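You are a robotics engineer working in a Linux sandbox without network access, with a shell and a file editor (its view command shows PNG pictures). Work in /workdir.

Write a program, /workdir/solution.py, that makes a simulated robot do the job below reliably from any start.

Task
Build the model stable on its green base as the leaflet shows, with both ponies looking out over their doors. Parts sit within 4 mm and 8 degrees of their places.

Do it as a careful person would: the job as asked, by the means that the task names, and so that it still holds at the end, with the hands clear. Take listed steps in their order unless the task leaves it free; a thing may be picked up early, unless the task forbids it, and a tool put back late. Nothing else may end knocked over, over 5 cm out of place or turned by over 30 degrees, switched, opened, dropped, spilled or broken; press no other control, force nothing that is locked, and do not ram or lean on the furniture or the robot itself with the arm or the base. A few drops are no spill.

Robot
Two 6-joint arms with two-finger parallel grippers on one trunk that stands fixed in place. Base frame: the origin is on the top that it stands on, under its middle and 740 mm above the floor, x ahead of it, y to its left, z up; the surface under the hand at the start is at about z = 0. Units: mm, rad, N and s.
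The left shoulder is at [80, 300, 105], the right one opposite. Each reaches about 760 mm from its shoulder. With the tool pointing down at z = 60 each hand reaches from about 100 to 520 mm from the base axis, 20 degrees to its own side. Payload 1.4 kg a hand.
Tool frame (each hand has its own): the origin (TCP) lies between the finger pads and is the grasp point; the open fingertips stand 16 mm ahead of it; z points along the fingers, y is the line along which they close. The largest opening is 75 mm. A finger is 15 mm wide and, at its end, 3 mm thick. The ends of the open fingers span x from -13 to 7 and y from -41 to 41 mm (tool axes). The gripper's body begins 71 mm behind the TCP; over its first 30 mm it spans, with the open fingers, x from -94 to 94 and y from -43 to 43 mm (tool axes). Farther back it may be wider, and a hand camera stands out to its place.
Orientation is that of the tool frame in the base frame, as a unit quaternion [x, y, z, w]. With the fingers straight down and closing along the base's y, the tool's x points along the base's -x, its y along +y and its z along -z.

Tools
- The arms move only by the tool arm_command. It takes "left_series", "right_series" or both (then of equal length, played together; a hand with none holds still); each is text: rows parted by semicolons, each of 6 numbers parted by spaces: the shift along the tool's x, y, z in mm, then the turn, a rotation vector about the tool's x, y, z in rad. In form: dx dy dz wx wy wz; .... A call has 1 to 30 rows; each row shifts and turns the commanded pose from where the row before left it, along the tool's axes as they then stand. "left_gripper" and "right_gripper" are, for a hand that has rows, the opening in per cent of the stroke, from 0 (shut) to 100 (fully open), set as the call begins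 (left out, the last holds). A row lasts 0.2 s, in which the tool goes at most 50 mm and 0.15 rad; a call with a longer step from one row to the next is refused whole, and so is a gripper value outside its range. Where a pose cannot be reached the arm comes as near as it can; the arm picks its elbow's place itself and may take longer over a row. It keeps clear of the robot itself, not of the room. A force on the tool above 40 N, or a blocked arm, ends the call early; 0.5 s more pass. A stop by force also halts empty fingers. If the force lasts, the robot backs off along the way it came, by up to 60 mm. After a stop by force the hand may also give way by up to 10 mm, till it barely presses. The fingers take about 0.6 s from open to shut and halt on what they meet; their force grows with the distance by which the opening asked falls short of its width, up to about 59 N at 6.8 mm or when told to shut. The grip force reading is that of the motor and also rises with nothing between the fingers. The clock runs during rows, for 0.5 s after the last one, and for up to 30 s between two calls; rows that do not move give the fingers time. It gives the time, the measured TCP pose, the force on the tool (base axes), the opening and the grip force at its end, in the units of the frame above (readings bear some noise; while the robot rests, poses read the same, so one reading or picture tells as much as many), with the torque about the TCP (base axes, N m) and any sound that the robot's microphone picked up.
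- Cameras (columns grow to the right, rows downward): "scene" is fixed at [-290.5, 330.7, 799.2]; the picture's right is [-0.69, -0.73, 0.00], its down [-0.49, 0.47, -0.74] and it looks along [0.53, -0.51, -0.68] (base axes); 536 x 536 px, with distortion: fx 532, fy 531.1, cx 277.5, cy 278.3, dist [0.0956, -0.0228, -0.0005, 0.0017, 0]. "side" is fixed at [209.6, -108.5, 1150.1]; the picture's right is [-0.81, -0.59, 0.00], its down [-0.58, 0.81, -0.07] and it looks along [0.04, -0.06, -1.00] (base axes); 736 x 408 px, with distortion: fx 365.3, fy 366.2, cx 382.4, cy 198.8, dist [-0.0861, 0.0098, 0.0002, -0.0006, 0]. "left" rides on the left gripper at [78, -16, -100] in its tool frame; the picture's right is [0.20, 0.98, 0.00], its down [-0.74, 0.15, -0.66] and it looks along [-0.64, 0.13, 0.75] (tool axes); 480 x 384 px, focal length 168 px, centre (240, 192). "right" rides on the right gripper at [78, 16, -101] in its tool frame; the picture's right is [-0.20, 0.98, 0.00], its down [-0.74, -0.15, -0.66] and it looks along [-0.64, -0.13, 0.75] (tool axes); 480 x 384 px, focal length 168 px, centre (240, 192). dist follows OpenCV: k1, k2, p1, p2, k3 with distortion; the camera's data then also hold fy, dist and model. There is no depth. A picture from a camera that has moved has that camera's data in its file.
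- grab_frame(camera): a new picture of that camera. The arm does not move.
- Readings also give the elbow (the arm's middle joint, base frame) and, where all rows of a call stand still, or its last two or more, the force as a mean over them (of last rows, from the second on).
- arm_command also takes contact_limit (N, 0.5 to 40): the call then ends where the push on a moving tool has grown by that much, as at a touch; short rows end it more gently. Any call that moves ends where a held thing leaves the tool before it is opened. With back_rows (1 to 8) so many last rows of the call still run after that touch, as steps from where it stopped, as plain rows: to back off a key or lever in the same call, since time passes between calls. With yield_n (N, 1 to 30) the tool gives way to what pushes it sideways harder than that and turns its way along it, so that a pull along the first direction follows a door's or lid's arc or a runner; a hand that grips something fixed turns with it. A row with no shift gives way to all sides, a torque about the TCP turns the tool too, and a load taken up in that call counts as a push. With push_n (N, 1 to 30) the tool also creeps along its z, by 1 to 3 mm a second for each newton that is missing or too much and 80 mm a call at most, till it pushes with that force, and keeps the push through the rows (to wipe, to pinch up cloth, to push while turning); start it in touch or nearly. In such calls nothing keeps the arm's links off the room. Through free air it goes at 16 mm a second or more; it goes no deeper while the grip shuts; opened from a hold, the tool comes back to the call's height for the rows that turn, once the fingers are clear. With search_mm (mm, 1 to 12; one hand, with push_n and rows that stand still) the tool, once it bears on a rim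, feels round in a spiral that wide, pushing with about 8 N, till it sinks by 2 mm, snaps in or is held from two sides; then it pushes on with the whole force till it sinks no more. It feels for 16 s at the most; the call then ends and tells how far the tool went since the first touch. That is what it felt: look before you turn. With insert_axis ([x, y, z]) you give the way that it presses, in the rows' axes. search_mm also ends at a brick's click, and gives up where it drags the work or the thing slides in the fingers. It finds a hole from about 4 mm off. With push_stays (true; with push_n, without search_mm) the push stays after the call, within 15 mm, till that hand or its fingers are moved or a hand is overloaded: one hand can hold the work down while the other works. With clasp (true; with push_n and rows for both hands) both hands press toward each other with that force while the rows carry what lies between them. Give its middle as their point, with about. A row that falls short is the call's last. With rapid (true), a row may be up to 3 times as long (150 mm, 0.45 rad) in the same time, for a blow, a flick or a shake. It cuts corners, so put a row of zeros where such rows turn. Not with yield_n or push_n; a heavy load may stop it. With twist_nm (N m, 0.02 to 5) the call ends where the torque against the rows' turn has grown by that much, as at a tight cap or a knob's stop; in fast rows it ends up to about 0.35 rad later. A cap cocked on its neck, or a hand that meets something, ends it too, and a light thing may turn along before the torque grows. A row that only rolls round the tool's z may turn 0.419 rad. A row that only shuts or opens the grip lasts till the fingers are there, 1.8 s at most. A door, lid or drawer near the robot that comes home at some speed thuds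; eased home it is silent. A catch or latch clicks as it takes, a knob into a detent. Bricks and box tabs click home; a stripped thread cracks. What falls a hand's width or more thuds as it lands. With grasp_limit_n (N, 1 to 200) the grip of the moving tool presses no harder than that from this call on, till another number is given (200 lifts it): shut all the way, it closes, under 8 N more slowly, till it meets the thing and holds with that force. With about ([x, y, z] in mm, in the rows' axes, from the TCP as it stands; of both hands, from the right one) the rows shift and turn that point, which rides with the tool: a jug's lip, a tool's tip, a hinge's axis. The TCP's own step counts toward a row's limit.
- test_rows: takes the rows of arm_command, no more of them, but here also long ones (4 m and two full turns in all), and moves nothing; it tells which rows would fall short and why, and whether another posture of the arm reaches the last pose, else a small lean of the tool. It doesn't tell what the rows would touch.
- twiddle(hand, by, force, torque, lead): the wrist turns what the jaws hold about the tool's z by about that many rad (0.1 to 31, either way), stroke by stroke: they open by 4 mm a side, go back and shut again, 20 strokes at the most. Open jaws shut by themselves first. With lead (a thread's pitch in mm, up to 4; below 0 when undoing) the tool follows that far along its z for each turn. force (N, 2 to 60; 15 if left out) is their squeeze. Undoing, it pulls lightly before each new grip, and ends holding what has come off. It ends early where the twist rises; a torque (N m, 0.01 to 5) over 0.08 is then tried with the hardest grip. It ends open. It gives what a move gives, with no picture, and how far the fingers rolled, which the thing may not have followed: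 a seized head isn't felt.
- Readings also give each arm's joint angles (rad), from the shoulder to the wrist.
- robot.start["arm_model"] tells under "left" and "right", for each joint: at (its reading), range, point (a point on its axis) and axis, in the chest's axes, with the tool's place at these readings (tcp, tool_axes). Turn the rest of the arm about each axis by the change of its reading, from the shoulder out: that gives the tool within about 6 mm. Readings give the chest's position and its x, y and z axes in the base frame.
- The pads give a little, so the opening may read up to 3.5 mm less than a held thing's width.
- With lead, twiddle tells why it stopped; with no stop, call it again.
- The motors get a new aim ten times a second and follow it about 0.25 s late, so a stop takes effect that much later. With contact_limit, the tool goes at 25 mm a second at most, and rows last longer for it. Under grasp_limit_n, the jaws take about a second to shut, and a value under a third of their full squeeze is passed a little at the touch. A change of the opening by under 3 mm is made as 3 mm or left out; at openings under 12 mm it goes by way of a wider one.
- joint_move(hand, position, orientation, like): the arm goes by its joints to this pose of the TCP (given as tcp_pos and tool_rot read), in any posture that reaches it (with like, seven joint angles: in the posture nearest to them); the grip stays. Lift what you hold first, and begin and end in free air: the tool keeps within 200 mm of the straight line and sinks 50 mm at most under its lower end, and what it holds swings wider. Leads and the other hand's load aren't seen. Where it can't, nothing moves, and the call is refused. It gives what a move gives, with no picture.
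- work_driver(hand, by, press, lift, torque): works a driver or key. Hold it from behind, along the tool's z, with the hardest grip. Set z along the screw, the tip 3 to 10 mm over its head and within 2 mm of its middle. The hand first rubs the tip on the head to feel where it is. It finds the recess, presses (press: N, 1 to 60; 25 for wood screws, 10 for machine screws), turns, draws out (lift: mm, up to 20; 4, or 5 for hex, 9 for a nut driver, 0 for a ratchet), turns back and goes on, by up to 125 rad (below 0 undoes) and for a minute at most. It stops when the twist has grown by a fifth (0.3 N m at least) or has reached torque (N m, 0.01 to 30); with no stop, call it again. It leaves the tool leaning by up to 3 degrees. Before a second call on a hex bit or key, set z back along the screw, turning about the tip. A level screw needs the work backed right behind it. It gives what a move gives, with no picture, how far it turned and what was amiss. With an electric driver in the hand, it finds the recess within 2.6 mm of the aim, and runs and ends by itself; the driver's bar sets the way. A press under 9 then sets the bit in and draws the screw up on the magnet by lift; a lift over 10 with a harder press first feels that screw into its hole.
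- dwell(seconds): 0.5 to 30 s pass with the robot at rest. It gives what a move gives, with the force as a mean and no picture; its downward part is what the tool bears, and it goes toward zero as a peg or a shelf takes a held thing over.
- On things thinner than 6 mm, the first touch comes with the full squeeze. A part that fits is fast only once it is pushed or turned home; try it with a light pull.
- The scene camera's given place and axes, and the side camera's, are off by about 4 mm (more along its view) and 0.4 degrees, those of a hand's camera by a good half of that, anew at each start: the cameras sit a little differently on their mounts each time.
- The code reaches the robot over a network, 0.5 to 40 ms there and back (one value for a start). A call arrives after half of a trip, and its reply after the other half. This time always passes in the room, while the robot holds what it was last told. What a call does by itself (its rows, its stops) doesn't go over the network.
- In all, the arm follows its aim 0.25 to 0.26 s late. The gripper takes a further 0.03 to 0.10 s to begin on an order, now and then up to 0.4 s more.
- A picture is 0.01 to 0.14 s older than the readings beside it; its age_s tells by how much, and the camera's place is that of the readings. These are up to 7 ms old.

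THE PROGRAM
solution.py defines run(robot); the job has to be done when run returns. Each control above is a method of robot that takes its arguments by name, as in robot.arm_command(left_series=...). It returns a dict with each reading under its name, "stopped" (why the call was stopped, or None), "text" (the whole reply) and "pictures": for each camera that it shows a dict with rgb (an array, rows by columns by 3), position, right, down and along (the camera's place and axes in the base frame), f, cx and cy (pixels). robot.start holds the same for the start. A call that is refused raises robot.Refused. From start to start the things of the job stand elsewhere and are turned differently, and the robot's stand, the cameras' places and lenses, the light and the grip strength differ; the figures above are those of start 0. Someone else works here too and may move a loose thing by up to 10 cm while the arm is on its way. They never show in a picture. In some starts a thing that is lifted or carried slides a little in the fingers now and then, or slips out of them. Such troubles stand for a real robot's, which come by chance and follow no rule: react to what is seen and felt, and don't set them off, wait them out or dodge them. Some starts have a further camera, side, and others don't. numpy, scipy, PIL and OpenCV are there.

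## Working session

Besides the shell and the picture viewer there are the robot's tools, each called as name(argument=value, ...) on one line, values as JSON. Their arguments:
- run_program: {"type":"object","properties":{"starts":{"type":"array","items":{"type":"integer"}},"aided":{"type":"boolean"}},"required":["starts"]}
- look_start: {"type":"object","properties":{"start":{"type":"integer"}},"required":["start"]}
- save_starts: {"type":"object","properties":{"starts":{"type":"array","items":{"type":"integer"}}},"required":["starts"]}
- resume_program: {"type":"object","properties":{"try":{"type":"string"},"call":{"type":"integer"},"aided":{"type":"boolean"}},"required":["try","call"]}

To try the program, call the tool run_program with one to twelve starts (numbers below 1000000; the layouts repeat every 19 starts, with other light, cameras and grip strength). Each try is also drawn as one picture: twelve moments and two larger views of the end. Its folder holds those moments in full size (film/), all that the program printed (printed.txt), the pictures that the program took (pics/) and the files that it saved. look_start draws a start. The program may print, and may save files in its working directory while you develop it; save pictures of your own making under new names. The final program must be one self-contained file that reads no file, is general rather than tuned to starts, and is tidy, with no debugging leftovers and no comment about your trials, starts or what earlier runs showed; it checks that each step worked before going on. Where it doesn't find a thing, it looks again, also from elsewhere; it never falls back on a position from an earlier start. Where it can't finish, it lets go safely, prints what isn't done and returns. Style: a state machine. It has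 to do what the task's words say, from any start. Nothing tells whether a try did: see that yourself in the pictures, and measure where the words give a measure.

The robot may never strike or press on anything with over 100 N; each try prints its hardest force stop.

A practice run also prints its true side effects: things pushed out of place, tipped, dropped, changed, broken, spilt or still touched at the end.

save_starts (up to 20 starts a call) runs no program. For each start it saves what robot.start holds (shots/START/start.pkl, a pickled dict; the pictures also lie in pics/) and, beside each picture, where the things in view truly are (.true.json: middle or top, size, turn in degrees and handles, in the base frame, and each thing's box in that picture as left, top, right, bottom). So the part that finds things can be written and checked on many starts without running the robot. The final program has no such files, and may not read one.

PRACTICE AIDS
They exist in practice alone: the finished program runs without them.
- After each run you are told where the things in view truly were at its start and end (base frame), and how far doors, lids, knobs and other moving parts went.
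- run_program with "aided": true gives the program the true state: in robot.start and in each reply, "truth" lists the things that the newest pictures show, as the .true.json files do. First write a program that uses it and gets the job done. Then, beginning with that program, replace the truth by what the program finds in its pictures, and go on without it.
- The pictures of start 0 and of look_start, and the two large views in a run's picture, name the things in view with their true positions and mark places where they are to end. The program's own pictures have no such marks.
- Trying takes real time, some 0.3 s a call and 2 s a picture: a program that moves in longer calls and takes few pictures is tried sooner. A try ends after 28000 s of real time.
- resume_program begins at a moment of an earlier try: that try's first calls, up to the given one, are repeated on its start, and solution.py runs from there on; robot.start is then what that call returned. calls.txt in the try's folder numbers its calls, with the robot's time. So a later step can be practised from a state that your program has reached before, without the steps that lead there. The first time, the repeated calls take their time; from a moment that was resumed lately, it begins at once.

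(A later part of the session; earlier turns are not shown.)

```bash
cd /workdir && cat src/35_finding.py src/40_space.py
```

```text
# ---------------------------------------------------------------- finding things by their colours

# Colours that tell things apart: chroma, brightness, the spread of that brightness, and the paints that show them.
COLOURS = (((0.72, 0.12), 4.8, 0.40, ("table", "rack", "rack side")),
           ((0.22, 0.93), 4.6, 0.40, ("grass", "green top")),
           ((1.45, -1.2), 4.3, 0.45, ("red", "red top")),
           ((-0.1, 0.00), 4.4, 0.28, ("slate",)),
           ((0.08, 0.02), 5.1, 0.28, ("white", "grey coat")),
           ((-0.85, 0.05), 5.0, 0.30, ("water",)),
           ((0.90, 0.45), 4.9, 0.25, ("straw",)),
           ((1.55, 0.25), 4.6, 0.35, ("gold",)),
           ((1.35, -0.45), 4.2, 0.35, ("brown coat",)))
COLOUR = {PAINT[paint]: index for index, colour in enumerate(COLOURS) for paint in colour[3]}
COLOUR[PAINT["paper"]] = len(COLOURS)  # White with a print of any colour.


def colour_evidence(view):
    """For each colour and pixel, from 1 if it shows that colour to -1 if it shows another."""
    rgb = cv2.GaussianBlur(view.rgb, (3, 3), 0.7)
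    wood = np.all(abs(tone(rgb) - TONES[PAINT["table"]]) < (0.35, 0.15, 0.7), -1)
    _, patches = cv2.connectedComponents(cv2.erode(wood.astype(np.uint8), np.ones((7, 7))))
    wood = (patches > 0) & (np.bincount(patches.ravel())[patches] > 1500)
    if wood.any():
        rgb *= np.array(PAINTS["table"]) / np.median(rgb[wood], 0)
    tones, likeness = tone(rgb), []
    for chroma, brightness, spread, _ in COLOURS:
        vivid, angle = norm(chroma), np.arctan2(chroma[1], chroma[0])
        miss = (tones - (*chroma, brightness)) @ rot_z(angle)[:3, :3] / (0.13 + 0.14 * vivid, 0.08 + 0.05 * vivid, spread)
        likeness.append((1 + np.sum(miss ** 2, -1) / 8) ** -5.5)
    likeness = np.array(likeness, np.float32)
    likeness[0] *= 2
    shares = likeness / (likeness.sum(0) + 0.001)
    wood, white = shares[COLOUR[PAINT["table"]]], shares[COLOUR[PAINT["white"]]]
    evidence = [-white, *(2 * shares[1:] - 1), white - wood]  # Wood is everywhere, so it speaks for nothing.
    return np.array([0.5 * (plane + cv2.dilate(plane, np.ones((3, 3)))) for plane in evidence])


def over_table(view, camera):
    """The pixels that look at the table."""
    rays = view.rays(np.dstack(np.meshgrid(*map(np.arange, view.size)))) @ camera[:3, :3].T
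    ahead = camera[0, 3] - camera[2, 3] * rays[..., 0] / np.minimum(rays[..., 2], -1e-6)
    return (rays[..., 2] < 0) & (ahead > 0) & (ahead < 720)


def covered(view, items):
    """The pixels at which these shapes would show, with a margin."""
    rows, columns = np.mgrid[1:view.size[1]:3, 1:view.size[0]:3]
    seen = Render(view, items).cast(np.column_stack([columns.ravel(), rows.ravel()]))[0] >= 0
    return cv2.dilate(cv2.resize(seen.reshape(rows.shape).astype(np.uint8), tuple(view.size)), np.ones((5, 5))) > 0


class Looks:
    """Points of the telling colours on some shapes, and from which sides each of them is seen."""
    BEARINGS, HEIGHTS = 16, 4

    def __init__(self, items, view, random):
        telling = [(shape, T) for shape, T in items if shape.telling]
        dots = []
        for shape, T in telling:
            places, normals, paints = shape.dots(max(200 // len(telling), 70), random)
            dots.append((apply(T, places), normals @ T[:3, :3].T, paints))
        self.places, self.normals, paints = (np.concatenate(values) for values in zip(*dots))
        self.colours = np.array([COLOUR[paint] for paint in paints])
        areas = np.bincount(self.colours, norm(self.normals, axis=1))
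        self.paints = set(paints)
        self.weights = np.sqrt(areas.max() / np.maximum(areas, 1))  # A small patch of another colour tells much.
        self.normals *= self.weights[self.colours, None]
        self.radius = norm(self.places[:, :2], axis=1).mean()
        self.seen = np.zeros((self.HEIGHTS, self.BEARINGS, len(paints)), bool)
        for height, bearing in np.ndindex(self.seen.shape[:2]):
            back = inverse(rot_z(2 * np.pi * bearing / self.BEARINGS) @ rot_y(0.35 * (height + 0.5))
                           @ shift(z=600) @ rot_x(np.pi))
            points = apply(back, self.places)
            _, found, planes = Render(view, [(shape, back @ T) for shape, T in items]).cast(view.project(points))
            self.seen[height, bearing] = (found == paints) & (np.sum(planes * points, 1) < 1.01)

    def seen_from(self, ways, yaws):
        """Which points are seen from these directions, when the shapes are turned by these angles."""
        bearings = np.rint((np.arctan2(ways[:, 1], ways[:, 0]) - yaws) * self.BEARINGS / (2 * np.pi)).astype(int)
        heights = (np.arctan2(norm(ways[:, :2], axis=1), ways[:, 2]) / 0.35).astype(int)
        return self.seen[np.minimum(heights, self.HEIGHTS - 1), bearings % self.BEARINGS]


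class Search:
    """Seeks a thing that rests on the table in one picture."""
    NEAREST, FARTHEST = 60.0, 700.0

    def __init__(self, view, camera, evidence, looks, random):
        self.view, self.camera, self.evidence, self.looks, self.random = view, camera, evidence, looks, random

    def guesses(self, count):
        """Random places (x, y, yaw) that put a point of the thing onto a pixel of its colour."""
        guesses, camera, looks = [np.zeros((0, 3))], self.camera, self.looks
        for colour in np.unique(looks.colours):
            rows, columns = np.nonzero(cv2.blur(self.evidence[colour], (3, 3)) > 0.3)
            if len(rows) > 8:
                share = min(int(count * np.mean(looks.colours == colour)), 20 * len(rows))
                chosen, yaw = self.random.integers(len(rows), size=share), self.random.uniform(-np.pi, np.pi, share)
                dot = self.random.choice(looks.places[looks.colours == colour], share)
                rays = self.view.rays(np.column_stack([columns[chosen], rows[chosen]])) @ camera[:3, :3].T
                way = rays * (dot[:, 2:] - camera[2, 3]) / np.minimum(rays[:, 2:], -1e-6)
                middle = (way + camera[:3, 3]) @ (1, 1j, 0) - np.exp(1j * yaw) * (dot @ (1, 1j, 0))
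                guesses.append(np.column_stack([middle.real, middle.imag, yaw])[norm(way, axis=1) < self.FARTHEST])
        guesses = np.vstack(guesses)
        return guesses[guesses[:, 0] > 0]

    def scores(self, guesses):
        """For each guess, about how many pixels the thing would explain, less those that speak against it."""
        view, looks, back = self.view, self.looks, inverse(self.camera)
        turns = back[:3, :3] @ Rotation.from_rotvec(guesses[:, 2:] * UP).as_matrix()
        points = turns @ looks.places.T + apply(back, guesses * (1, 1, 0))[:, :, None]
        depth = np.maximum(points[:, 2], self.NEAREST)
        areas = np.maximum(-np.sum(turns @ looks.normals.T * points, 1), 0) * view.focal ** 2 / norm(points, axis=1) ** 3
        areas *= looks.seen_from(self.camera[:3, 3] - guesses * (1, 1, 0), guesses[:, 2])
        u, v = (np.rint(points[:, k] / depth * view.focal + view.centre[k]).astype(int) for k in (0, 1))
        inside = (depth > self.NEAREST) & (u >= 0) & (u < view.size[0]) & (v >= 0) & (v < view.size[1])
        return np.sum(areas * inside * (self.evidence[looks.colours, v * inside, u * inside] - 0.02), 1)

    def score(self, things, camera):
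        """The same, pixel by pixel, for things as they are now thought to stand."""
        step = 1 + int(self.looks.radius / 35)
        rows, columns = np.mgrid[:self.view.size[1]:step, :self.view.size[0]:step].reshape(2, -1)
        render = Render(self.view, [(thing.shape, inverse(camera) @ thing.world) for thing in things])
        paints = render.cast(np.column_stack([columns, rows]))[1]
        return step ** 2 * sum(self.looks.weights[COLOUR[paint]] * np.sum(
            self.evidence[COLOUR[paint], rows[paints == paint], columns[paints == paint]]) for paint in self.looks.paints)


def best_places(searches, guesses, count):
    """The few best places (score, x, y, yaw) near these guesses, judged by all searches together."""
    def judge(places):
        return sum(search.scores(places) for search in searches)

    def differ(places, other):
        return (norm(places[:, :2] - other[:2], axis=1) > 0.3 * radius) | (abs(wrap(places[:, 2] - other[2])) > 0.5)

    radius, random = searches[0].looks.radius, searches[0].random
    scores, results = judge(guesses) if len(guesses) else [], np.zeros((0, 4))
    for _ in range(count):
        if len(guesses):
            first = best = guesses[scores.argmax()]
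            for width in (0.5, 0.5, 0.4, 0.4, 0.3, 0.2, 0.1):
                steps = random.normal(size=(50, 3)) * width * (radius, radius, 0.6) * 0.05 ** random.random((50, 3))
                tries = np.vstack([best, best + apply(rot_z(best[2]), steps)])
                values = judge(tries)
                best = tries[values.argmax()]
            if values.max() > 10 and differ(results[:, 1:], best).all():
                results = np.vstack([results, np.r_[values.max(), best]])
            other = differ(guesses, first) & differ(guesses, best)
            guesses, scores = guesses[other], scores[other]
    return results[np.argsort(-results[:, 0])]
# ---------------------------------------------------------------- free space

def beads(a, b, radius, count):
    """Balls (x, y, z, radius) along a line."""
    return np.column_stack([np.linspace(a, b, count), np.full(count, radius)])


def camera_mount(side):
    sign = SIDES[side]
    axes = np.array([(0.203 * sign, 0.979, 0), (-0.738, 0.153 * sign, -0.657), (-0.643, 0.133 * sign, 0.754)]).T
    return pose(Rotation.from_matrix(axes).as_matrix(), (78, -16 * sign, -100.5))


def finger_balls():
    """Balls that fill the finger on the side of +y, with its pad at y = 0."""
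    balls = []
    for z in (14.5, 9, 3, -4, -12, -21, -31, -42, -54):
        front, back, inner, outer = (np.interp(-z, -FINGER[:, 0], FINGER[:, k]) for k in range(1, 5))
        radius = (outer - inner) / 2
        ends = (front + 1 - radius, inner + radius, z), (back + min(radius, 4), inner + radius, z)
        balls.append(beads(*ends, radius, 2 + int((front - back) / (4 * radius + 2))))
    return np.vstack(balls + [beads((-2, 15, -66), (-80, 15, -66), 12, 5)])


def gripper_balls(side):
    """Balls that fill the gripper's body and the camera, in the tool's frame."""
    lens = camera_mount(side)[:3, 3] + (7, 0, -8)
    rails = [beads((x, -36, -86), (x, 36, -86), 15, 5) for x in (-5, -30, -55, -80)]
    return np.vstack(rails + [beads((-44, 0, -115), (-44, 0, -175), 38, 3), beads((-10, 0, -135), lens, 10, 7),
                              [(*lens, 21)]])


FULL_OPENING = 75.0
FINGER_BALLS = finger_balls()
GRIPPER_BALLS = {side: gripper_balls(side) for side in SIDES}
LINK_BALLS = {1: beads((0, 0, 130), (0, 0, UPPER_ARM), 45, 4), 2: beads((-60, 0, 50), FOREARM, 42, 5),
              3: beads((0, 0, WRIST), (-65, 0, WRIST), 40, 3)}


def outline_balls(shape):
    """Points on the edges of a shape's solids."""
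    points = []
    for T, half in shape.solids:
        for k, signs in itertools.product(range(3), itertools.product((-1, 1), repeat=2)):
            ends = np.array([np.insert(signs, k, end) for end in (-1, 1)]) * half
            points.append(beads(*apply(T, ends), 0, 2 + int(half[k] / 7)))
    return np.vstack(points)


def moved_balls(T, balls):
    return np.column_stack([apply(T, balls[:, :3]), balls[:, 3]])


def hand_balls(side, opening):
    finger = FINGER_BALLS + (0, opening / 2, 0, 0)
    return np.vstack([finger, finger * (1, -1, 1, 1), GRIPPER_BALLS[side]])


OPEN_HANDS = {side: hand_balls(side, FULL_OPENING) for side in SIDES}


def own_gap(tool, q):
    """How far the hand is from where the robot keeps it off its own upper arm and shoulder."""
    if q[2] < 1.9:
        return np.inf
    frames = links(np.array([0, 0, SHOULDERS[tool.side][2]]), tool.read_angles(q))
    balls = moved_balls(frames[6], OPEN_HANDS[tool.side])
    along = apply(inverse(frames[1]), balls[:, :3])
    along[:, 2] -= np.clip(along[:, 2], 0, UPPER_ARM)
    foot = np.maximum(abs(balls[:, :3]) - (40, 100, 52), 0)
    return np.min(np.minimum(norm(along, axis=1) - 49, norm(foot, axis=1) - 10) - balls[:, 3])


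TABLE_SOLID = shift(z=-500), (3000, 3000, 500)
LIMBS = {link: Shape().box(low, high, "unknown").done() for link, low, high in (
    (1, (-42, -42, 0), (42, 42, UPPER_ARM + 42)), (2, (-100, -42, 0), (0, 42, FOREARM[2] + 40)),
    (3, (-95, -40, 0), (40, 40, WRIST + 40)), (6, (-100, -50, -190), (18, 50, -64)))}


def trunk_shape():
    """The robot's mast with its foot, and the shoulders on their plates."""
    shape = Shape().box((-46, -46, 0), (46, 46, 75), "unknown").box((-30, -25, 75), (25, 25, 650), "unknown")
    for x, y, z in SHOULDERS.values():
        shape.box((x - 40, y - 40, 0), (x + 40, y + 40, z), "unknown")
        shape.box((x - 40, y - 100, 0), (x + 40, y + 100, 5), "unknown")
    return shape.done()


class Space:
    """Boxes to keep clear of."""

    def __init__(self, solids):
        self.solids = solids
        backs = np.array([inverse(T) for T, _ in solids], np.float32)
        self.turns = backs[:, :3, :3].transpose(1, 0, 2).reshape(-1, 3)
        self.shifts = backs[:, :3, 3].T[:, :, None]
        self.halves = np.array([half for _, half in solids], np.float32).T[:, :, None]

    def with_solids(self, solids):
        return Space(self.solids + solids)

    def gaps(self, balls):
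        """How far each ball is from the nearest box."""
        local = (self.turns @ balls[:, :3].T.astype(np.float32)).reshape(3, -1, len(balls)) + self.shifts
        beyond = abs(local) - self.halves
        outside = np.sqrt(np.sum(np.maximum(beyond, 0) ** 2, 0)) + np.minimum(beyond.max(0), 0)
        return outside.min(0) - balls[:, 3]

    def gap(self, balls):
        return float(self.gaps(balls).min())

    def arm_gaps(self, tool, q, hand):
        """The gaps of an arm in this posture, beginning with those of the balls that ride with the tool."""
        frames = links(tool.shoulder, q)
        balls = [moved_balls(frames[6], hand)] + [moved_balls(frames[k], LINK_BALLS[k]) for k in LINK_BALLS]
        return np.append(self.gaps(np.vstack(balls)), 2 * own_gap(tool, q))

    def arm_gap(self, tool, q, hand):
        return float(self.arm_gaps(tool, q, hand).min())


def way_out(tool, T, hand, space, clear=14.0):
    """The nearest pose clear of everything that the hand can go to in a straight line without turning, or None."""
    level = np.cross(T[:3, 1], UP)
    ways = np.array([UP, -T[:3, 2], UP + level, UP - level, level, -level])
    ways, least = list(ways / norm(ways, axis=1, keepdims=True)), None
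    for length in range(0, 150, 10):
        for way in ways.copy():
            there = pose(p=length * way) @ T
            q = solve(tool.shoulder, there, 0.03)
            gap = -np.inf if q is None else space.arm_gap(tool, q, hand)
            least = min(gap - 0.7, 4) if least is None else least
            if gap > clear:
                return there
            if not gap > least:
                ways = [other for other in ways if other is not way]
    return None


JOINT_REACH = np.array([500.0, 500.0, 450.0, 340.0, 280.0, 130.0])


def joint_distance(a, b):
    return norm((a - b) * JOINT_REACH, axis=-1)


def find_way(start, goal, gap, random, margin=25.0):
    """Postures that lead from start to goal with gap(q) above a margin, which may narrow near the ends; or None."""
    ends = [(q, min(margin, gap(q) - 2)) for q in (start, goal)]

    def spare(q):
        return gap(q) - min([margin] + [least + 0.08 * joint_distance(q, end) for end, least in ends])

    def advance(a, b):
        """The farthest posture toward b that can be reached from a, and whether that is b."""
        length, gone, reached = joint_distance(a, b), 0.0, a
        while True:
            q = a + (b - a) * min(gone / max(length, 1e-9), 1)
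            room = spare(q)
            if room < 0:
                return reached, False
            if gone >= length:
                return b, True
            reached, gone = q, gone + max(6.0, 0.8 * room)

    def grow(tree, target):
        nearest = min(tree, key=lambda way: joint_distance(way[-1], target))
        reached, arrived = advance(nearest[-1], target)
        if arrived or joint_distance(reached, nearest[-1]) > 10:
            tree.append(nearest + [reached])
        return arrived

    def shorten(way):
        for _ in range(25 * (len(way) > 2)):
            i, j = sorted(random.choice(len(way) - 1, 2, replace=False))
            a, b = (way[k] + (way[k + 1] - way[k]) * random.random() for k in (i, j))
            if advance(a, b)[1]:
                way = way[:i + 1] + [a, b] + way[j + 1:]
        return way

    if advance(start, goal)[1]:
        return [start, goal]
    trees = [[start]], [[goal]]
    for turn in range(400):
        mine, other = trees[turn % 2], trees[1 - turn % 2]
        middle = start + (goal - start) * random.random() + np.array([0, -0.15, -0.15, 0, 0, 0])
        target = np.clip(middle + random.normal(size=6) * min(0.15 + turn / 300, 0.7), JOINT_LOW + 0.05, JOINT_HIGH - 0.05)
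        grow(mine, target)
        if grow(other, mine[-1][-1]):
            return shorten(trees[0][-1] + trees[1][-1][-2::-1])
    return None
```

```bash
cd /workdir && cat src/45_parts.py src/50_arm.py
```

```text
# ---------------------------------------------------------------- the kinds of parts and how they may be held

class Grip:
    """A way to hold a part: the tool's pose in the part's frame, the width between the pads, and how poor it is."""

    def __init__(self, tool, width, cost=0.0):
        self.pose, self.width, self.cost = tool, width, cost


def grip_at(point, yaw, tilt, width, cost=0.0, outward=0.0):
    """A grip from above; the angles are in degrees."""
    tool = shift(*point) @ rot_z(yaw * DEG) @ shift(outward) @ rot_y(np.pi - tilt * DEG)
    return Grip(tool, width, cost + ((tilt - 12) / 35) ** 2)


class Foot:
    """The end of a part that goes into a seat (or over it, if it is a cap), given by half its length and width.
    It is fed in tipped, with its far ends higher by rise; its low corner dips in at some inset from its place."""

    def __init__(self, half, inset, dip, rise, cap=False):
        self.half, self.inset, self.dip, self.sense = np.array(half, float), inset, dip, -1 if cap else 1
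        self.tips = np.minimum(np.arctan2(rise, 2 * self.half - 3), 16 * DEG)
        self.corners = sorted({(x, y * int(self.half[1] > 0)) for x in (1, -1) for y in (1, -1)})

    def tipped(self, corner, inset, height, part=1.0):
        """The part's pose over the seat's rim, with that corner low, so far inside its place and so high."""
        about_y, about_x = part * self.tips * corner * (1, -1)
        return (shift(*np.multiply(corner, -inset * self.sense), height)
                @ about(np.r_[self.half * corner, 0], twist((0, 0, 0, about_x, about_y, 0))))


class Kind:
    """What parts of one kind share. They look the same after a turn of 2 pi / turns; the open fingers leave them
    some room on each side; they are let go at a drop above their seat's floor."""

    def __init__(self, name, shape, grips=(), foot=None, turns=1, room=10.0, force=50.0, drop=0.0):
        self.name, self.shape, self.grips, self.foot = name, shape, grips, foot
        self.turns, self.room, self.force, self.drop = turns, room, force, drop


def panel_grips(heights):
    return [grip_at((0, 0, z), yaw, tilt, 5, cost + abs(outward + 4) / 25, outward) for z, cost in heights
            for yaw in (0, 180) for tilt in (0, 10, 17, 24, 30, 36) for outward in (-34, -28, -16, -4, 8, 20, 26)]


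def post_grips():
    return [grip_at((0, 0, z), yaw, tilt, 18, (z - 76) / 40) for z in (76, 88, 100) for yaw in (0, 90, 180, 270)
            for tilt in (0, 10, 20, 30, 38, 46, 54)]


def pony_grips():
    return [grip_at((-4, 0, 47), yaw, tilt, 16) for yaw in (0, 180) for tilt in (-10, 0, 10, 20, 30, 40)]


def trough_grips():
    return [grip_at((0, 0, 24.5), yaw, tilt, width, width / 50) for yaw, width in ((0, 22), (90, 50), (180, 22), (270, 50))
            for tilt in (0, 10, 20, 30)]


def roof_grips():
    return [grip_at((0, 0, z), yaw, tilt, 26, z - 63) for yaw, z in ((0, 63), (90, 65), (180, 63), (270, 65))
            for tilt in (0, 10, 20, 28, 36, 44)]


def vane_grips():
    return [grip_at((0, 0, 48), yaw, tilt, 6, outward=-3) for yaw in (0, 180) for tilt in (0, 10, 20, 28, 36, 44, 52)]


def base_grips():
    """One fingertip in a socket, the other at the base's edge."""
    spans = [(x, -68.2, 57.6, abs(x) / 100) for x in (-110, 0, 110)] + [(0, 93.2, 7.6, 2)]
    return [grip_at((x, y, 25.5), yaw, 20, width, cost, -5.5) for x, y, width, cost in spans for yaw in (0, 180)]


WALL_GRIPS, PANEL_FOOT = panel_grips([(57, 0), (70, 0.6), (84, 1.5)]), Foot((PANEL_HALF, 0), 2.5, 3.5, 7)
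BASE = Kind("base", base_shape(), base_grips(), room=6.5)
POST = Kind("post", post_shape(), post_grips(), Foot((9, 9), 4.5, 3.6, 5.5), 4, room=7)
WALL = Kind("wall", wall_shape(), WALL_GRIPS, PANEL_FOOT, 2, room=6)
DIVIDER = Kind("divider", divider_shape(), WALL_GRIPS, PANEL_FOOT, 2, room=6)
DOOR = Kind("door", door_shape(), panel_grips([(42, 0), (49, 0.3), (56, 1)]), PANEL_FOOT, 2, room=6, drop=16)
ROOF = Kind("roof", roof_shape(), roof_grips(), Foot((122, 67), 1.5, 3.6, 5.5, cap=True), 2, room=8)
TROUGH = Kind("trough", trough_shape(), trough_grips(), Foot((25, 11), 4.5, 3, 5.5), 2, force=30)
PONIES = [Kind(coat + " pony", pony_shape(coat + " coat"), pony_grips(), Foot((29, 14), 4.5, 3, 5.5), force=30)
          for coat in ("brown", "grey")]
VANE = Kind("vane", vane_shape(), vane_grips(), Foot((2.1, 2.1), 2.1, 2.5, 5.5), room=8)
LEAFLET, POST_RACK = Kind("leaflet", leaflet_shape()), Kind("post rack", post_rack_shape())
PANEL_RACK = Kind("panel rack", panel_rack_shape())


class Thing(Frame):
    """A thing of the job. It stands in a seat, or else on the table, or it is in a hand."""

    def __init__(self, kind, seat=None):
        super().__init__(kind.name, seat and seat.parent, seat.local if seat else np.eye(4), kind.shape)
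        self.kind, self.seat, self.failures = kind, seat, []


class Seat:
    """A place for a part, as its pose on a parent (or the table). It sinks so deep into a hole, or else into the
    grooves of the posts that stand in two other seats."""

    def __init__(self, kind, parent, local, depth, between=()):
        self.kind, self.parent, self.local, self.depth, self.between = kind, parent, local, depth, between

    @property
    def world(self):
        return self.local if self.parent is None else self.parent.world @ self.local


def stable_seats(base, roof):
    """The places of all parts on the base, step by step as the leaflet shows them."""
    groove, sunk, middle = POST_HEIGHT - SOCKET_DEPTH, BASE_TOP - RECESS_DEPTH, STALLS[0][1]
    posts = [Seat(POST, base, shift(x, y, BASE_TOP - SOCKET_DEPTH), SOCKET_DEPTH) for x, y in SOCKETS]

    def panels(kind, *pairs):
        return [Seat(kind, base, span(*(np.r_[SOCKETS[k], BASE_TOP] for k in pair)), groove, [posts[k] for k in pair])
                for pair in pairs]

    return [[Seat(TROUGH, base, shift(*TROUGH_PLACE, sunk), RECESS_DEPTH)],
            [Seat(kind, base, flat(x, y, -np.pi / 2, sunk), RECESS_DEPTH) for kind, (x, y) in zip(PONIES, STALLS)],
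            posts, panels(DIVIDER, (4, 1)), panels(WALL, (0, 1), (1, 2), (3, 0), (5, 2)), panels(DOOR, (3, 4), (4, 5)),
            [Seat(ROOF, base, shift(0, middle, 116.5), 5.5)],
            [Seat(VANE, roof, shift(z=CUPOLA_TOP - 14), 14)]]
# ---------------------------------------------------------------- driving an arm

class Trouble(Exception):
    """A step did not work out."""


class NoWay(Trouble):
    """A hand cannot get somewhere, and has not moved."""


RELEASE = 4.0  # How far each finger opens to let go.
EMPTY = 1.2  # Shut fingers with a smaller opening hold nothing.


def read_pose(reply, side):
    return pose(Rotation.from_quat(reply[side + "_tool_rot"]).as_matrix(), reply[side + "_tcp_pos"])


def read_angles(reply, side):
    angles, sign = reply[side + "_joint angles"], -SIDES[side]
    return np.array([sign * angles[0], angles[1], angles[3], angles[4], sign * (angles[5] - np.pi / 2), sign * angles[6]])


class Arm:
    """One arm with its gripper and camera. Goals are true poses; it allows for the readings' errors and for friction."""
    STICK = 0.002
    STIFFNESS = np.array([80, 80, 80, 10, 10, 10]) * 1e3

    def __init__(self, room, side, reply):
        self.room, self.side, estimate = room, side, room.estimate
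        self.tool = estimate.add(Tool(side), Tool.SPREAD)
        self.camera = estimate.add(Frame("camera", self.tool, camera_mount(side)), (2, 2, 3, 0.005, 0.005, 0.005))
        self.fingers = [estimate.add(Frame("finger", self.tool, np.eye(4), finger_shape(sign)), np.zeros(6))
                        for sign in (1, -1)]
        self.rest = self.station(200, 200, 15, 60)
        self.limbs = self.parked_limbs = self.limbs_at(solve(self.tool.shoulder, self.rest))
        self.friction, self.bias = np.array([5.0, 7.0, 6.0, 9.0, 9.0, 8.0]) * 1e-3, np.zeros(6)
        self.commanded, self.command = read_pose(reply, side), read_angles(reply, side)
        self.opening, self.shut, self.held, self.held_width = FULL_OPENING, False, None, 0.0
        self.read(reply)

    def read(self, reply):
        self.room.estimate.joints_read(self.tool, read_angles(reply, self.side))
        self.opening = reply[self.side + "_opening"]
        width = self.opening if self.held is None else max(self.opening, self.held_width)
        for finger, sign in zip(self.fingers, (1, -1)):
            finger.local = shift(y=sign * width / 2)
        self.limbs = self.limbs_at(self.posture)

    def limbs_at(self, posture):
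        frames = links(self.tool.shoulder, posture)
        return [Frame("limb", None, frames[k], shape) for k, shape in LIMBS.items()]

    @property
    def posture(self):
        return self.tool.true_angles(self.tool.angles)

    def balls(self, loaded=True):
        """The balls that ride with the tool."""
        balls = hand_balls(self.side, self.opening)
        if self.held is not None and loaded:
            balls = np.vstack([balls, moved_balls(self.held.local, outline_balls(self.held.shape))])
        return balls

    def send(self, commands, **options):
        """Commands these joint angles, one row each (more where a step is too long). Tells whether all rows ran."""
        poses = [forward(SHOULDERS[self.side], q) for q in commands]
        poses = [T for A, B in zip([self.commanded] + poses, poses) for T in line(A, B, 48, 0.145)]
        for first in range(0, len(poses), 30):
            batch = poses[first:first + 30]
            rows = [untwist(inverse(A) @ B) for A, B in zip([self.commanded] + batch, batch)]
            series = ";".join(" ".join(f"{value:.6f}" for value in row) for row in rows)
            reply = self.room.call("arm_command", **{self.side + "_series": series}, **options)
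            self.commanded, self.command = batch[-1], commands[-1]
            whole = not reply["stopped"] and "out of reach" not in reply["text"]
            if not whole:
                self.commanded, self.command = read_pose(reply, self.side), self.tool.angles
            if self.held and self.opening < EMPTY:
                raise Trouble(f"the {self.held.name} slipped out of the fingers")
            if not whole:
                return False
        return True

    def follow(self, postures, free=True):
        """Moves through these true postures, leading each joint by its friction. Free moves teach that friction."""
        reached, command = self.tool.angles.copy(), self.command.copy()
        direction, commands = np.zeros(6), []
        for posture in postures:
            goal = self.tool.read_angles(posture)
            moves = abs(goal - reached) > self.STICK
            direction[moves], reached[moves] = np.sign(goal - reached)[moves], goal[moves]
            command = np.where(direction == 0, command, reached + self.bias + direction * self.friction)
            commands.append(np.clip(command, JOINT_LOW + 0.005, JOINT_HIGH - 0.005))
        whole = self.send(commands)
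        if free and not whole and joint_distance(self.posture, postures[-1]) > 12:
            raise Trouble(f"the {self.side} hand was stopped on its way")
        if free and whole:
            short = np.clip(reached - self.tool.angles, -0.012, 0.012) * abs(direction)
            self.bias = np.clip(self.bias + 0.35 * short, -0.03, 0.03)
            self.friction = np.clip(self.friction + 0.12 * short * direction, 0.002, 0.025)

    def postures(self, poses):
        postures = [solve(self.tool.shoulder, T) for T in poses]
        if any(q is None for q in postures):
            raise NoWay(f"the {self.side} hand cannot reach that")
        return postures

    def slide(self, *goals, step=12.0, start=None, free=True):
        """Moves in straight lines through these poses, by this many mm a row; from start, to keep up a push."""
        corners = [self.tool.world if start is None else start, *goals]
        poses = [T for A, B in itertools.pairwise(corners) for T in line(A, B, step, step / 200)]
        self.follow(self.postures(poses), free)

    def pressing(self, T, point, force):
        """The goal to give so that the hand, if it is stopped at a pose, presses with a force at a point."""
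        q = self.postures([T])[0]
        torques = np.r_[force, np.cross(point, force)] @ joint_motions(self.tool.shoulder, q)
        return forward(self.tool.shoulder, np.clip(q + torques / self.STIFFNESS, JOINT_LOW + 0.01, JOINT_HIGH - 0.01))

    def release(self):
        """Takes the strain off whatever the fingers hold, and opens them a little."""
        width = self.held_width if self.held else self.opening + 1
        self.send([self.tool.angles + self.bias])
        self.held = None
        self.grip(min(width + 2 * RELEASE, FULL_OPENING))

    def withdraw(self):
        """Leaves a tight spot in a straight line."""
        space, hand = self.room.space(self, self.held), self.balls()
        there = way_out(self.tool, self.tool.world, hand, space)
        if there is not None and apart(there, self.tool.world)[0] > 1:
            self.slide(there, step=8)

    def travel(self, goal):
        """Moves to a pose by a way that keeps clear of everything."""
        self.withdraw()
        space, hand = self.room.space(self, self.held), self.balls()
        way = None
        for margin in (30.0, 20.0, 12.0):
            way = way or find_way(self.posture, self.postures([goal])[0],
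                                  lambda q: space.arm_gap(self.tool, q, hand), self.room.estimate.random, margin)
        if way is None:
            raise NoWay(f"the {self.side} hand finds no way")
        lengths = np.r_[0, np.cumsum(joint_distance(np.array(way[1:]), np.array(way[:-1])) + 1e-6)]
        gone, postures = 0.0, []
        while gone < lengths[-1]:
            q = np.array([np.interp(gone, lengths, column) for column in np.transpose(way)])
            postures.append(q)
            gone += np.clip(min(0.7 * space.arm_gap(self.tool, q, hand), 10 + 0.6 * gone,
                                10 + 0.4 * (lengths[-1] - gone)), 8, 45)
        self.follow(postures[1:] + [way[-1]])

    def grip(self, width, **options):
        """Sets the fingers to this opening, or shuts them."""
        self.shut = not width
        self.send([self.command] * 3, **{self.side + "_gripper": 100 * width / FULL_OPENING}, **options)

    def look(self, subject=None, doubt=0.0):
        """Takes a picture and fits what is known to it."""
        shot = self.room.shoot(self, subject, doubt)
        self.room.observe(shot)
        return shot

    def station(self, reach, height, tilt, bearing):
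        """A pose of the hand at a bearing from its shoulder, in degrees outward."""
        return (shift(*SHOULDERS[self.side][:2]) @ rot_z(bearing * DEG * SIDES[self.side]) @ shift(reach, 0, height)
                @ rot_y(np.pi - tilt * DEG))

    def park(self):
        if apart(self.rest, self.tool.world)[0] > 30:
            self.travel(self.rest)

    def viewpoints(self, point):
        """Poses well above the parts from which the camera has a good view of a point, the best first."""
        way, found, given = point - self.tool.shoulder, [], []
        space, hand = self.room.space(self, self.held), self.balls()
        for turn, tilt, height, back in itertools.product((0, -0.5, 0.5), (0, 12, 24, 36, 48), (160, 190, 230, 280),
                                                          (-30, 0, 30, 60, 100, 150, 220)):
            T = flat(*point[:2], np.arctan2(way[1], way[0]) + turn, height) @ shift(-back) @ rot_y(np.pi - tilt * DEG)
            q, seen = solve(self.tool.shoulder, T, 0.08), apply(inverse(T @ self.camera.local), point)
            if q is not None and seen[2] > 50:
                found.append((norm(seen) / 100 + ((seen[1] / seen[2] + 0.35) / 0.4) ** 2 + abs(turn), T, q))
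        for _, T, q in sorted(found, key=lambda entry: entry[0]):
            if (all(apart(T, other)[0] > 50 for other in given) and space.arm_gap(self.tool, q, hand) > 25
                    and own_gap(self.tool, q) > 25):
                given.append(T)
                yield T
```

```bash
cd /workdir && cat src/60_room.py src/70_plan.py
```

```text
# ---------------------------------------------------------------- the room

class Shot:
    """A picture with the readings of its moment, and the loose thing that it is about, if any."""

    def __init__(self, arm, view, reply, subject=None):
        self.arm, self.view, self.reply, self.subject = arm, view, reply, subject
        self.support, self.fitted = {}, False

    def outline(self, *things):
        """How many points of these things' outlines should show, and how many of them do."""
        return np.sum([(0, 0)] + [self.support.get(thing, (0, 0)) for thing in things], 0)

    def share(self, *things):
        expected, found = self.outline(*things)
        return self.fitted * found / (expected + 5)

    def belies(self, *things):
        """Whether it shows that these things are not where they are thought to be."""
        expected, found = self.outline(*things)
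        return found < 0.35 * expected - 2

    def evidence(self):
        return colour_evidence(self.view)


class Room:
    """The robot, the kit and what is known of where they are."""
    ON_TABLE = np.array([1, 1, 0, 0, 0, 0.012])
    SLIDE = np.array([3, 0, 3, 0, 0.05, 0])
    SIGHT = 650.0

    def __init__(self, robot):
        self.robot, self.reply, self.estimate = robot, robot.start, Estimate()
        self.arms = [Arm(self, side, robot.start) for side in SIDES]
        self.table = Frame("table", None, np.eye(4), Shape().box((-100, -1500, -20), (700, 1500, 0), "table").done())
        self.trunk = Frame("trunk", None, np.eye(4), trunk_shape())
        self.base, self.leaflet, self.roof, self.trough = map(Thing, (BASE, LEAFLET, ROOF, TROUGH))
        self.post_rack, self.panel_rack, *self.ponies = map(Thing, (POST_RACK, PANEL_RACK, *PONIES))
        depth = RACK_TOP - RACK_FLOOR
        self.rack_seats = [Seat(POST, self.post_rack, shift(x, 0, RACK_FLOOR), depth) for x in POST_HOLES]
        self.rack_seats += [Seat(VANE, self.post_rack, flat(VANE_HOLE, 0, np.pi / 2, RACK_FLOOR), depth)]
        self.rack_seats += [Seat(kind, self.panel_rack, shift(0, y, RACK_FLOOR), depth)
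                            for kind, y in zip([WALL] * 4 + [DIVIDER] + [DOOR] * 2, PANEL_SLOTS)]
        self.loose = [self.base, self.panel_rack, self.roof, self.post_rack, self.leaflet, self.trough, *self.ponies]
        self.things = self.loose + [Thing(seat.kind, seat) for seat in self.rack_seats]
        self.steps = stable_seats(self.base, self.roof)
        for thing in self.things:
            self.estimate.add(thing, np.zeros(6) if thing in self.loose else (0.4, 0.4, 0, 0.005, 0.001, 0.005))
        self.lost = set(self.loose)

    def call(self, control, **arguments):
        try:
            reply = getattr(self.robot, control)(**arguments)
        except self.robot.Refused as refusal:
            raise Trouble(f"the robot refused a call ({refusal})") from None
        if control != "grab_frame":
            self.reply = reply
            self.read(reply)
        return reply

    def read(self, reply):
        for arm in self.arms:
            arm.read(reply)

    def known(self):
        return [thing for thing in self.things if self.lost.isdisjoint(thing.chain())]

    def family(self, thing):
        """A thing with all that stands on it."""
        return [other for other in self.things if thing in other.chain()]

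    def stand(self, thing, world, doubt):
        """Takes a thing to stand on the table below this pose, give or take so many mm."""
        self.estimate.put(thing, None, flat(*world[:2, 3], heading(world)), doubt * self.ON_TABLE)

    def occupant(self, seat):
        return next((thing for thing in self.things if thing.seat is seat), None)

    def vacant(self, seats):
        return [seat for seat in seats if self.occupant(seat) is None]

    def lose(self, thing):
        """Takes a thing to be somewhere on the table."""
        self.stand(thing, thing.world, 0)
        self.lost.add(thing)
        if thing not in self.loose:
            self.loose.append(thing)

    def use(self, arm):
        """Gets the other arm out of this one's way."""
        for other in self.arms:
            if other is not arm:
                other.park()
        return arm

    def nearest_arm(self, frame):
        return min(self.arms, key=lambda arm: norm(arm.tool.shoulder - frame.world[:3, 3]))

    def robot_parts(self, arm):
        """What of the robot may be in this arm's way or sight."""
        return [self.trunk] + [limb for other in self.arms if other is not arm for limb in other.limbs]

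    def space(self, arm, *without, alone=False, table=True):
        """What an arm has to keep clear of; if alone, with the other arm parked."""
        frames = [self.trunk] + [thing for thing in self.known() if thing not in without]
        solids = [(frame.world @ T, half) for frame in frames for T, half in frame.shape.solids]
        for other in self.arms:
            if arm and other is not arm:
                solids += [(limb.world @ T, half + (35 if alone else 10))
                           for limb in (other.parked_limbs if alone else other.limbs) for T, half in limb.shape.solids]
        return Space(solids + [TABLE_SOLID] * table)

    def shoot(self, arm, subject=None, doubt=0.0):
        """Takes a picture; its subject may have been nudged by so many mm since the last one."""
        if subject:
            subject = subject.chain()[-1]
            self.estimate.loosen(subject, doubt * self.ON_TABLE)
        shot = Shot(arm, View(self.call("grab_frame", camera=arm.side)["pictures"][arm.side]), self.reply, subject)
        if arm.held:
            self.track(shot, arm.held, adjoint(inverse(arm.held.local)) * self.SLIDE)
        return shot

    def track(self, shot, thing, root):
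        """Follows a thing that may have slid or sunk far; the columns of root are its likely twists in its own frame."""
        back, root = inverse(shot.arm.camera.world), root[:, root.any(0)]
        others = [(other.shape, back @ other.world) for other in self.known() + shot.arm.fingers + [self.table]
                  if other is not thing]
        change, gain = match_outline(shot.view, thing.shape, back @ thing.world, others, root, self.estimate.random)
        if gain > 0.07:
            self.note("TRACK", thing, gain, twist(change))
            thing.local = thing.local @ twist(change)
            self.estimate.widen(thing, 0.5 * adjoint(thing.local) @ root)

    def observe(self, shot):
        """Fits all that is known to a picture, leaving out what does not agree with it."""
        arm = shot.arm
        self.read(shot.reply)
        near = [thing for thing in self.known() if apart(thing.world, arm.camera.world)[0] < self.SIGHT]
        others, before = [self.table, arm.limbs[-1]] + self.robot_parts(arm), self.estimate.remember()
        if shot.subject in (self.base, self.post_rack, self.panel_rack):
            others += [thing for thing in near if thing.chain()[-1] not in (shot.subject, arm.tool)]
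            near = [thing for thing in near if thing not in others]
        shot.support = support = self.estimate.observe(shot.view, arm.camera, near + arm.fingers, others)
        expected, found = shot.outline(*near)
        misfits = [thing for thing in near if support[thing][1] < 0.45 * support[thing][0]]
        shot.fitted = found > 20 + 0.4 * expected
        if not shot.fitted:
            self.estimate.recall(before)
        elif shot.outline(*misfits)[1] > 5:
            self.estimate.recall(before)
            self.estimate.observe(shot.view, arm.camera, [thing for thing in near if thing not in misfits] + arm.fingers,
                                  others + misfits)

    def refit(self, shot, thing, spread, own_axes=True):
        """Fits a picture both as if a thing had stayed and as if it had shifted, and keeps what it bears out."""
        before, family = self.estimate.remember(), self.family(thing)
        self.observe(shot)
        stayed, after, result = shot.share(*family), self.estimate.remember(), (shot.support, shot.fitted)
        self.estimate.recall(before)
        self.estimate.loosen(thing, spread, own_axes)
        self.observe(shot)
        self.note("refit", thing, stayed, shot.share(*family))
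        if shot.share(*family) < stayed + 0.08:
            self.estimate.recall(after)
            shot.support, shot.fitted = result

    def searches(self, thing, shots):
        """A search for a lost thing, with all that stands on it, in each picture."""
        random, searches = self.estimate.random, {}
        looks = Looks([(member.shape, inverse(thing.world) @ member.world) for member in self.family(thing)],
                      shots[0].view, random)
        for shot in shots:
            self.read(shot.reply)
            arm, back = shot.arm, inverse(shot.arm.camera.world)
            known = self.known() + arm.fingers + [arm.limbs[-1]] + self.robot_parts(arm)
            unexplained = over_table(shot.view, arm.camera.world)
            unexplained &= ~covered(shot.view, [(frame.shape, back @ frame.world) for frame in known])
            searches[shot] = Search(shot.view, arm.camera.world, shot.evidence * unexplained, looks, random)
        return searches

    def try_place(self, thing, place, searches):
        """Fits a thing to its best pictures from a first guess. Tells how well they bear it out, and what is then known."""
        before, outline, colour = self.estimate.remember(), np.zeros(2), 0.0
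        self.stand(thing, flat(*place), 10)
        scores = {shot: search.scores(place[None])[0] for shot, search in searches.items()}
        for shot in sorted(scores, key=scores.get, reverse=True)[:3]:
            if scores[shot] > 0.1 * max(scores.values()):
                self.observe(shot)
                outline += shot.outline(*self.family(thing))
        for shot, search in searches.items():
            self.read(shot.reply)
            colour += search.score(self.family(thing), shot.arm.camera.world)
        place, after = np.array([*thing.world[:2, 3], heading(thing.world)]), self.estimate.remember()
        merit = np.clip(outline[1] / (outline[0] + 10) - 0.25, 0, 0.2 if thing in self.ponies else 1) * colour
        self.estimate.recall(before)
        return merit, place, after

    def find(self, thing, shots):
        """Seeks a lost thing in these pictures by its colours, and takes the place at which its outline fits best."""
        searches = self.searches(thing, shots)
        guesses = np.vstack([best_places([search], search.guesses(2000), 3) for search in searches.values()])[:, 1:]
        guesses = np.vstack([guesses, guesses + (0, 0, np.pi)])
        if thing is self.leaflet:
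            guesses = guesses[np.cos(guesses[:, 2]) > 0.5]
        places = best_places(list(searches.values()), guesses, 6)
        places = places[places[:, 0] > 0.3 * places[:, 0].max(initial=0), 1:]
        self.lost.remove(thing)
        trials = [self.try_place(thing, place, searches) for place in places[:4]]
        if trials:
            trials.append(self.try_place(thing, max(trials, key=lambda trial: trial[0])[1] + (0, 0, np.pi), searches))
        merit, _, memory = max(trials, key=lambda trial: trial[0], default=(0, None, None))
        if merit > 0:
            self.estimate.recall(memory)
        else:
            self.lost.add(thing)
        self.read(self.reply)
        return merit > 0

    def tell_head_from_tail(self, pony, shots):
        """Turns a pony round if these pictures show it that way."""
        place = np.array([*pony.world[:2, 3], heading(pony.world)])
        self.lost.add(pony)
        searches = self.searches(pony, shots)
        self.lost.remove(pony)
        kept, turned = (self.try_place(pony, place + (0, 0, turn), searches) for turn in (0, np.pi))
        self.note("head", pony, float(kept[0]), float(turned[0]))
        if turned[0] > kept[0]:
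            self.estimate.recall(turned[2])
        self.observe(shots[-1])
# ---------------------------------------------------------------- choosing arms, grips and resting places

class Move:
    """One arm takes a thing by a grip and sets it into a seat, turned about the vertical and with one corner first."""

    def __init__(self, arm, thing, grip, seat, turn=0.0, cost=0.0, corner=(0, 0)):
        self.arm, self.thing, self.grip, self.seat = arm, thing, grip, seat
        self.turn, self.cost, self.corner = turn, cost, corner


class Planner:
    """Plans for one thing in the room as it is now. It is less choosy once the thing is in a hand."""
    RELAY_COST = 4.0

    def __init__(self, room, thing):
        self.room, self.thing, self.kind = room, thing, thing.kind
        self.spaces = {arm: room.space(arm, *room.family(thing), alone=True) for arm in room.arms}
        self.least = (0.015, -1, 0.5) if isinstance(thing.parent, Tool) else (0.045, 1.2, 4)

    def awkwardness(self, arm, grip, room_to_open, poses):
        """Grows as the hand nears a joint's limit or an obstacle with the thing at these poses."""
        hand, cost = hand_balls(arm.side, grip.width + 2 * room_to_open), 0.0
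        for T in poses:
            q = solve(arm.tool.shoulder, T @ grip.pose, self.least[0])
            if q is None:
                return np.inf
            fingers, rest = map(min, np.split(self.spaces[arm].arm_gaps(arm.tool, q, hand), [2 * len(FINGER_BALLS)]))
            if fingers < self.least[1] or rest < self.least[2]:
                return np.inf
            cost = max(cost, 0.12 / slack(q) + 4 / max(fingers, 0.5) + 8 / rest)
        return cost

    def taking(self, arm, grip, world, depth):
        likeness = sum(np.exp(-apart(grip.pose, failed.grip.pose)[1] / 0.3) for failed in self.thing.failures
                       if failed.arm is arm)
        return grip.cost + likeness + self.awkwardness(arm, grip, self.kind.room, [world, shift(z=depth + 8) @ world])

    def setting(self, arm, grip, world, depth):
        far = norm(world[:2, 3] - arm.tool.shoulder[:2]) / 400
        lifts = [depth + (6 if depth > 50 else 14), depth / 2, self.kind.drop * (depth > 50)]
        return far ** 2 + self.awkwardness(arm, grip, RELEASE, [shift(z=z) @ world for z in lifts])

    def feeding(self, move, corner):
        """How awkward it is to feed the thing into its seat with this corner first."""
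        foot, rim = self.kind.foot, move.seat.world @ rot_z(move.turn) @ shift(z=move.seat.depth)
        poses = [rim @ foot.tipped(corner, inset, height) for inset, height in (
            (foot.inset, 10), (foot.inset, -foot.dip), (-2, -foot.dip))]
        nearside = np.dot(corner, move.grip.pose[:2, 0])
        failures = sum(failed.seat is move.seat and failed.corner == corner for failed in self.thing.failures)
        return self.awkwardness(move.arm, move.grip, 0, poses) + 0.3 * (1 + nearside) + 2 * failures

    def way_in(self, arm, grip, world, room_to_open):
        """The pose from which the open hand can go straight to a grip on the thing at this pose, or None."""
        space = self.spaces[arm].with_solids([(world @ T, half) for T, half in self.thing.shape.solids])
        return way_out(arm.tool, world @ grip.pose, hand_balls(arm.side, grip.width + 2 * room_to_open), space)

    def moves(self, arm, grip, seat, cost):
        turns = 2 * np.pi * np.arange(self.kind.turns) / self.kind.turns
        return [Move(arm, self.thing, grip, seat, turn, cost + self.setting(arm, grip, seat.world @ rot_z(turn), seat.depth))
                for turn in turns]

    def best_of(self, moves, world=None, limit=np.inf):
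        """The best of some moves (from a pose, if the thing is yet to be taken) that can be carried out, or None."""
        best = None
        for move in sorted(moves, key=lambda move: move.cost):
            if move.cost >= limit - 0.3:
                break
            if move.seat.depth:
                extra, move.corner = min((self.feeding(move, corner), corner) for corner in self.kind.foot.corners)
                move.cost += 0.4 * extra
            end = shift(z=self.kind.drop * bool(move.seat.between)) @ move.seat.world @ rot_z(move.turn)
            if (move.cost < limit and self.way_in(move.arm, move.grip, end, RELEASE) is not None
                    and (world is None or self.way_in(move.arm, move.grip, world, self.kind.room) is not None)):
                best, limit = move, move.cost
        return best

    def best_move(self, world, depth, seat, limit=np.inf):
        """The best move from a pose into a seat, or None."""
        moves = []
        for arm, grip in itertools.product(self.room.arms, self.kind.grips):
            cost = self.taking(arm, grip, world, depth)
            if cost < limit:
                moves += self.moves(arm, grip, seat, cost)
        return self.best_of(moves, world, limit)

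    def onward(self, arm, seats):
        """The best move into one of these seats for the thing as it lies in the hand, or None."""
        grip = Grip(inverse(self.thing.local), arm.held_width)
        return self.best_of([move for seat in seats for move in self.moves(arm, grip, seat, 0)])

    def resting_places(self, seat):
        """Free seats of the racks and, for what can stand there, free places on the table on the way to a seat."""
        room, random = self.room, self.room.estimate.random
        places = [Seat(self.kind, other.parent, other.local, other.depth) for other in room.rack_seats
                  if other.kind.foot is self.kind.foot]
        if self.kind is VANE:
            return [Seat(VANE, hole.parent, hole.local @ rot_z(angle * DEG), hole.depth)
                    for hole in places for angle in range(0, 360, 15)]
        if places:
            return [place for place in places if all(apart(place.world, thing.world)[0] > 10 or thing.seat is None
                                                     for thing in room.things)]
        balls, space = outline_balls(self.thing.shape), room.space(None, self.thing, table=False)
        for _ in range(600):
            part = random.random()
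            spot = part * self.thing.world[:2, 3] + (1 - part) * seat.world[:2, 3] + random.normal(size=2) * 80
            world = flat(*spot, random.uniform(-np.pi, np.pi))
            if len(places) < 30 and 150 < spot[0] < 500 and space.gap(moved_balls(world, balls)) > 20:
                places.append(Seat(self.kind, None, world, 0))
        return places

    def next_move(self, seat):
        """The move that brings the thing into a seat, or else to a place from which it can be brought there."""
        thing = self.thing
        depth = thing.seat.depth if thing.seat else 0
        best = self.best_move(thing.world, depth, seat)
        limit = np.inf if best is None else best.cost - self.RELAY_COST
        if limit > 4:
            for place in self.resting_places(seat):
                second = self.best_move(place.world, place.depth, seat, limit)
                first = second and self.best_move(thing.world, depth, place, 2 * (limit - second.cost))
                if first:
                    best, limit = first, second.cost + first.cost / 2
        return best


def building_ease(room, arm, base):
    """How far from their limits the joints can stay when the tall panels are fed into a base at this pose."""
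    grips = [grip for grip in WALL_GRIPS if grip.cost < 0.3]

    def ease(seat, grip):
        postures = [solve(arm.tool.shoulder, base @ shift(z=z) @ seat.local @ grip.pose, -1) for z in (0, seat.depth + 6)]
        return -1 if any(q is None for q in postures) else min(map(slack, postures))

    return min(max(ease(seat, grip) for grip in grips) for step in room.steps for seat in step if seat.kind in (WALL, DIVIDER))


def base_move(room):
    """The move that slides the base to where one arm can build on it with ease, or None if it is as well left alone."""
    base, planner, random = room.base, Planner(room, room.base), room.estimate.random
    arm = room.nearest_arm(base)
    balls, space = outline_balls(base.shape), room.space(None, *room.family(base), table=False)
    least = min(10, space.gap(moved_balls(base.world, balls)) - 1)

    def cost(world):
        distance, angle = apart(base.world, world)
        crowding = 12 / max(space.gap(moved_balls(world, balls)), 1)
        return 25 * max(0, 0.2 - building_ease(room, arm, world)) + distance / 150 + angle / 3 + crowding

    best, limit = None, cost(base.world) - 0.3
    for turn in range(1500):
        centre, width = (best.seat.world, 0.2) if best and turn > 700 else (base.world, 1.0)
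        step = random.uniform(-1, 1, 3) * (150, 150, 1) * width * random.random() ** 0.5
        world = shift(*step[:2]) @ centre @ rot_z(step[2])
        way = line(base.world, world, 15, 0.1)
        if all(space.gap(moved_balls(T, balls)) > least for T in way[::-1]) and cost(world) < limit:
            grips = [grip for grip in BASE.grips if planner.awkwardness(arm, grip, BASE.room, [base.world] + way) < 4
                     and all(planner.way_in(arm, grip, T, BASE.room) is not None for T in (base.world, world))]
            if grips:
                best = Move(arm, base, min(grips, key=lambda grip: grip.cost), Seat(BASE, None, world, 0))
                limit = cost(world)
    return best
```

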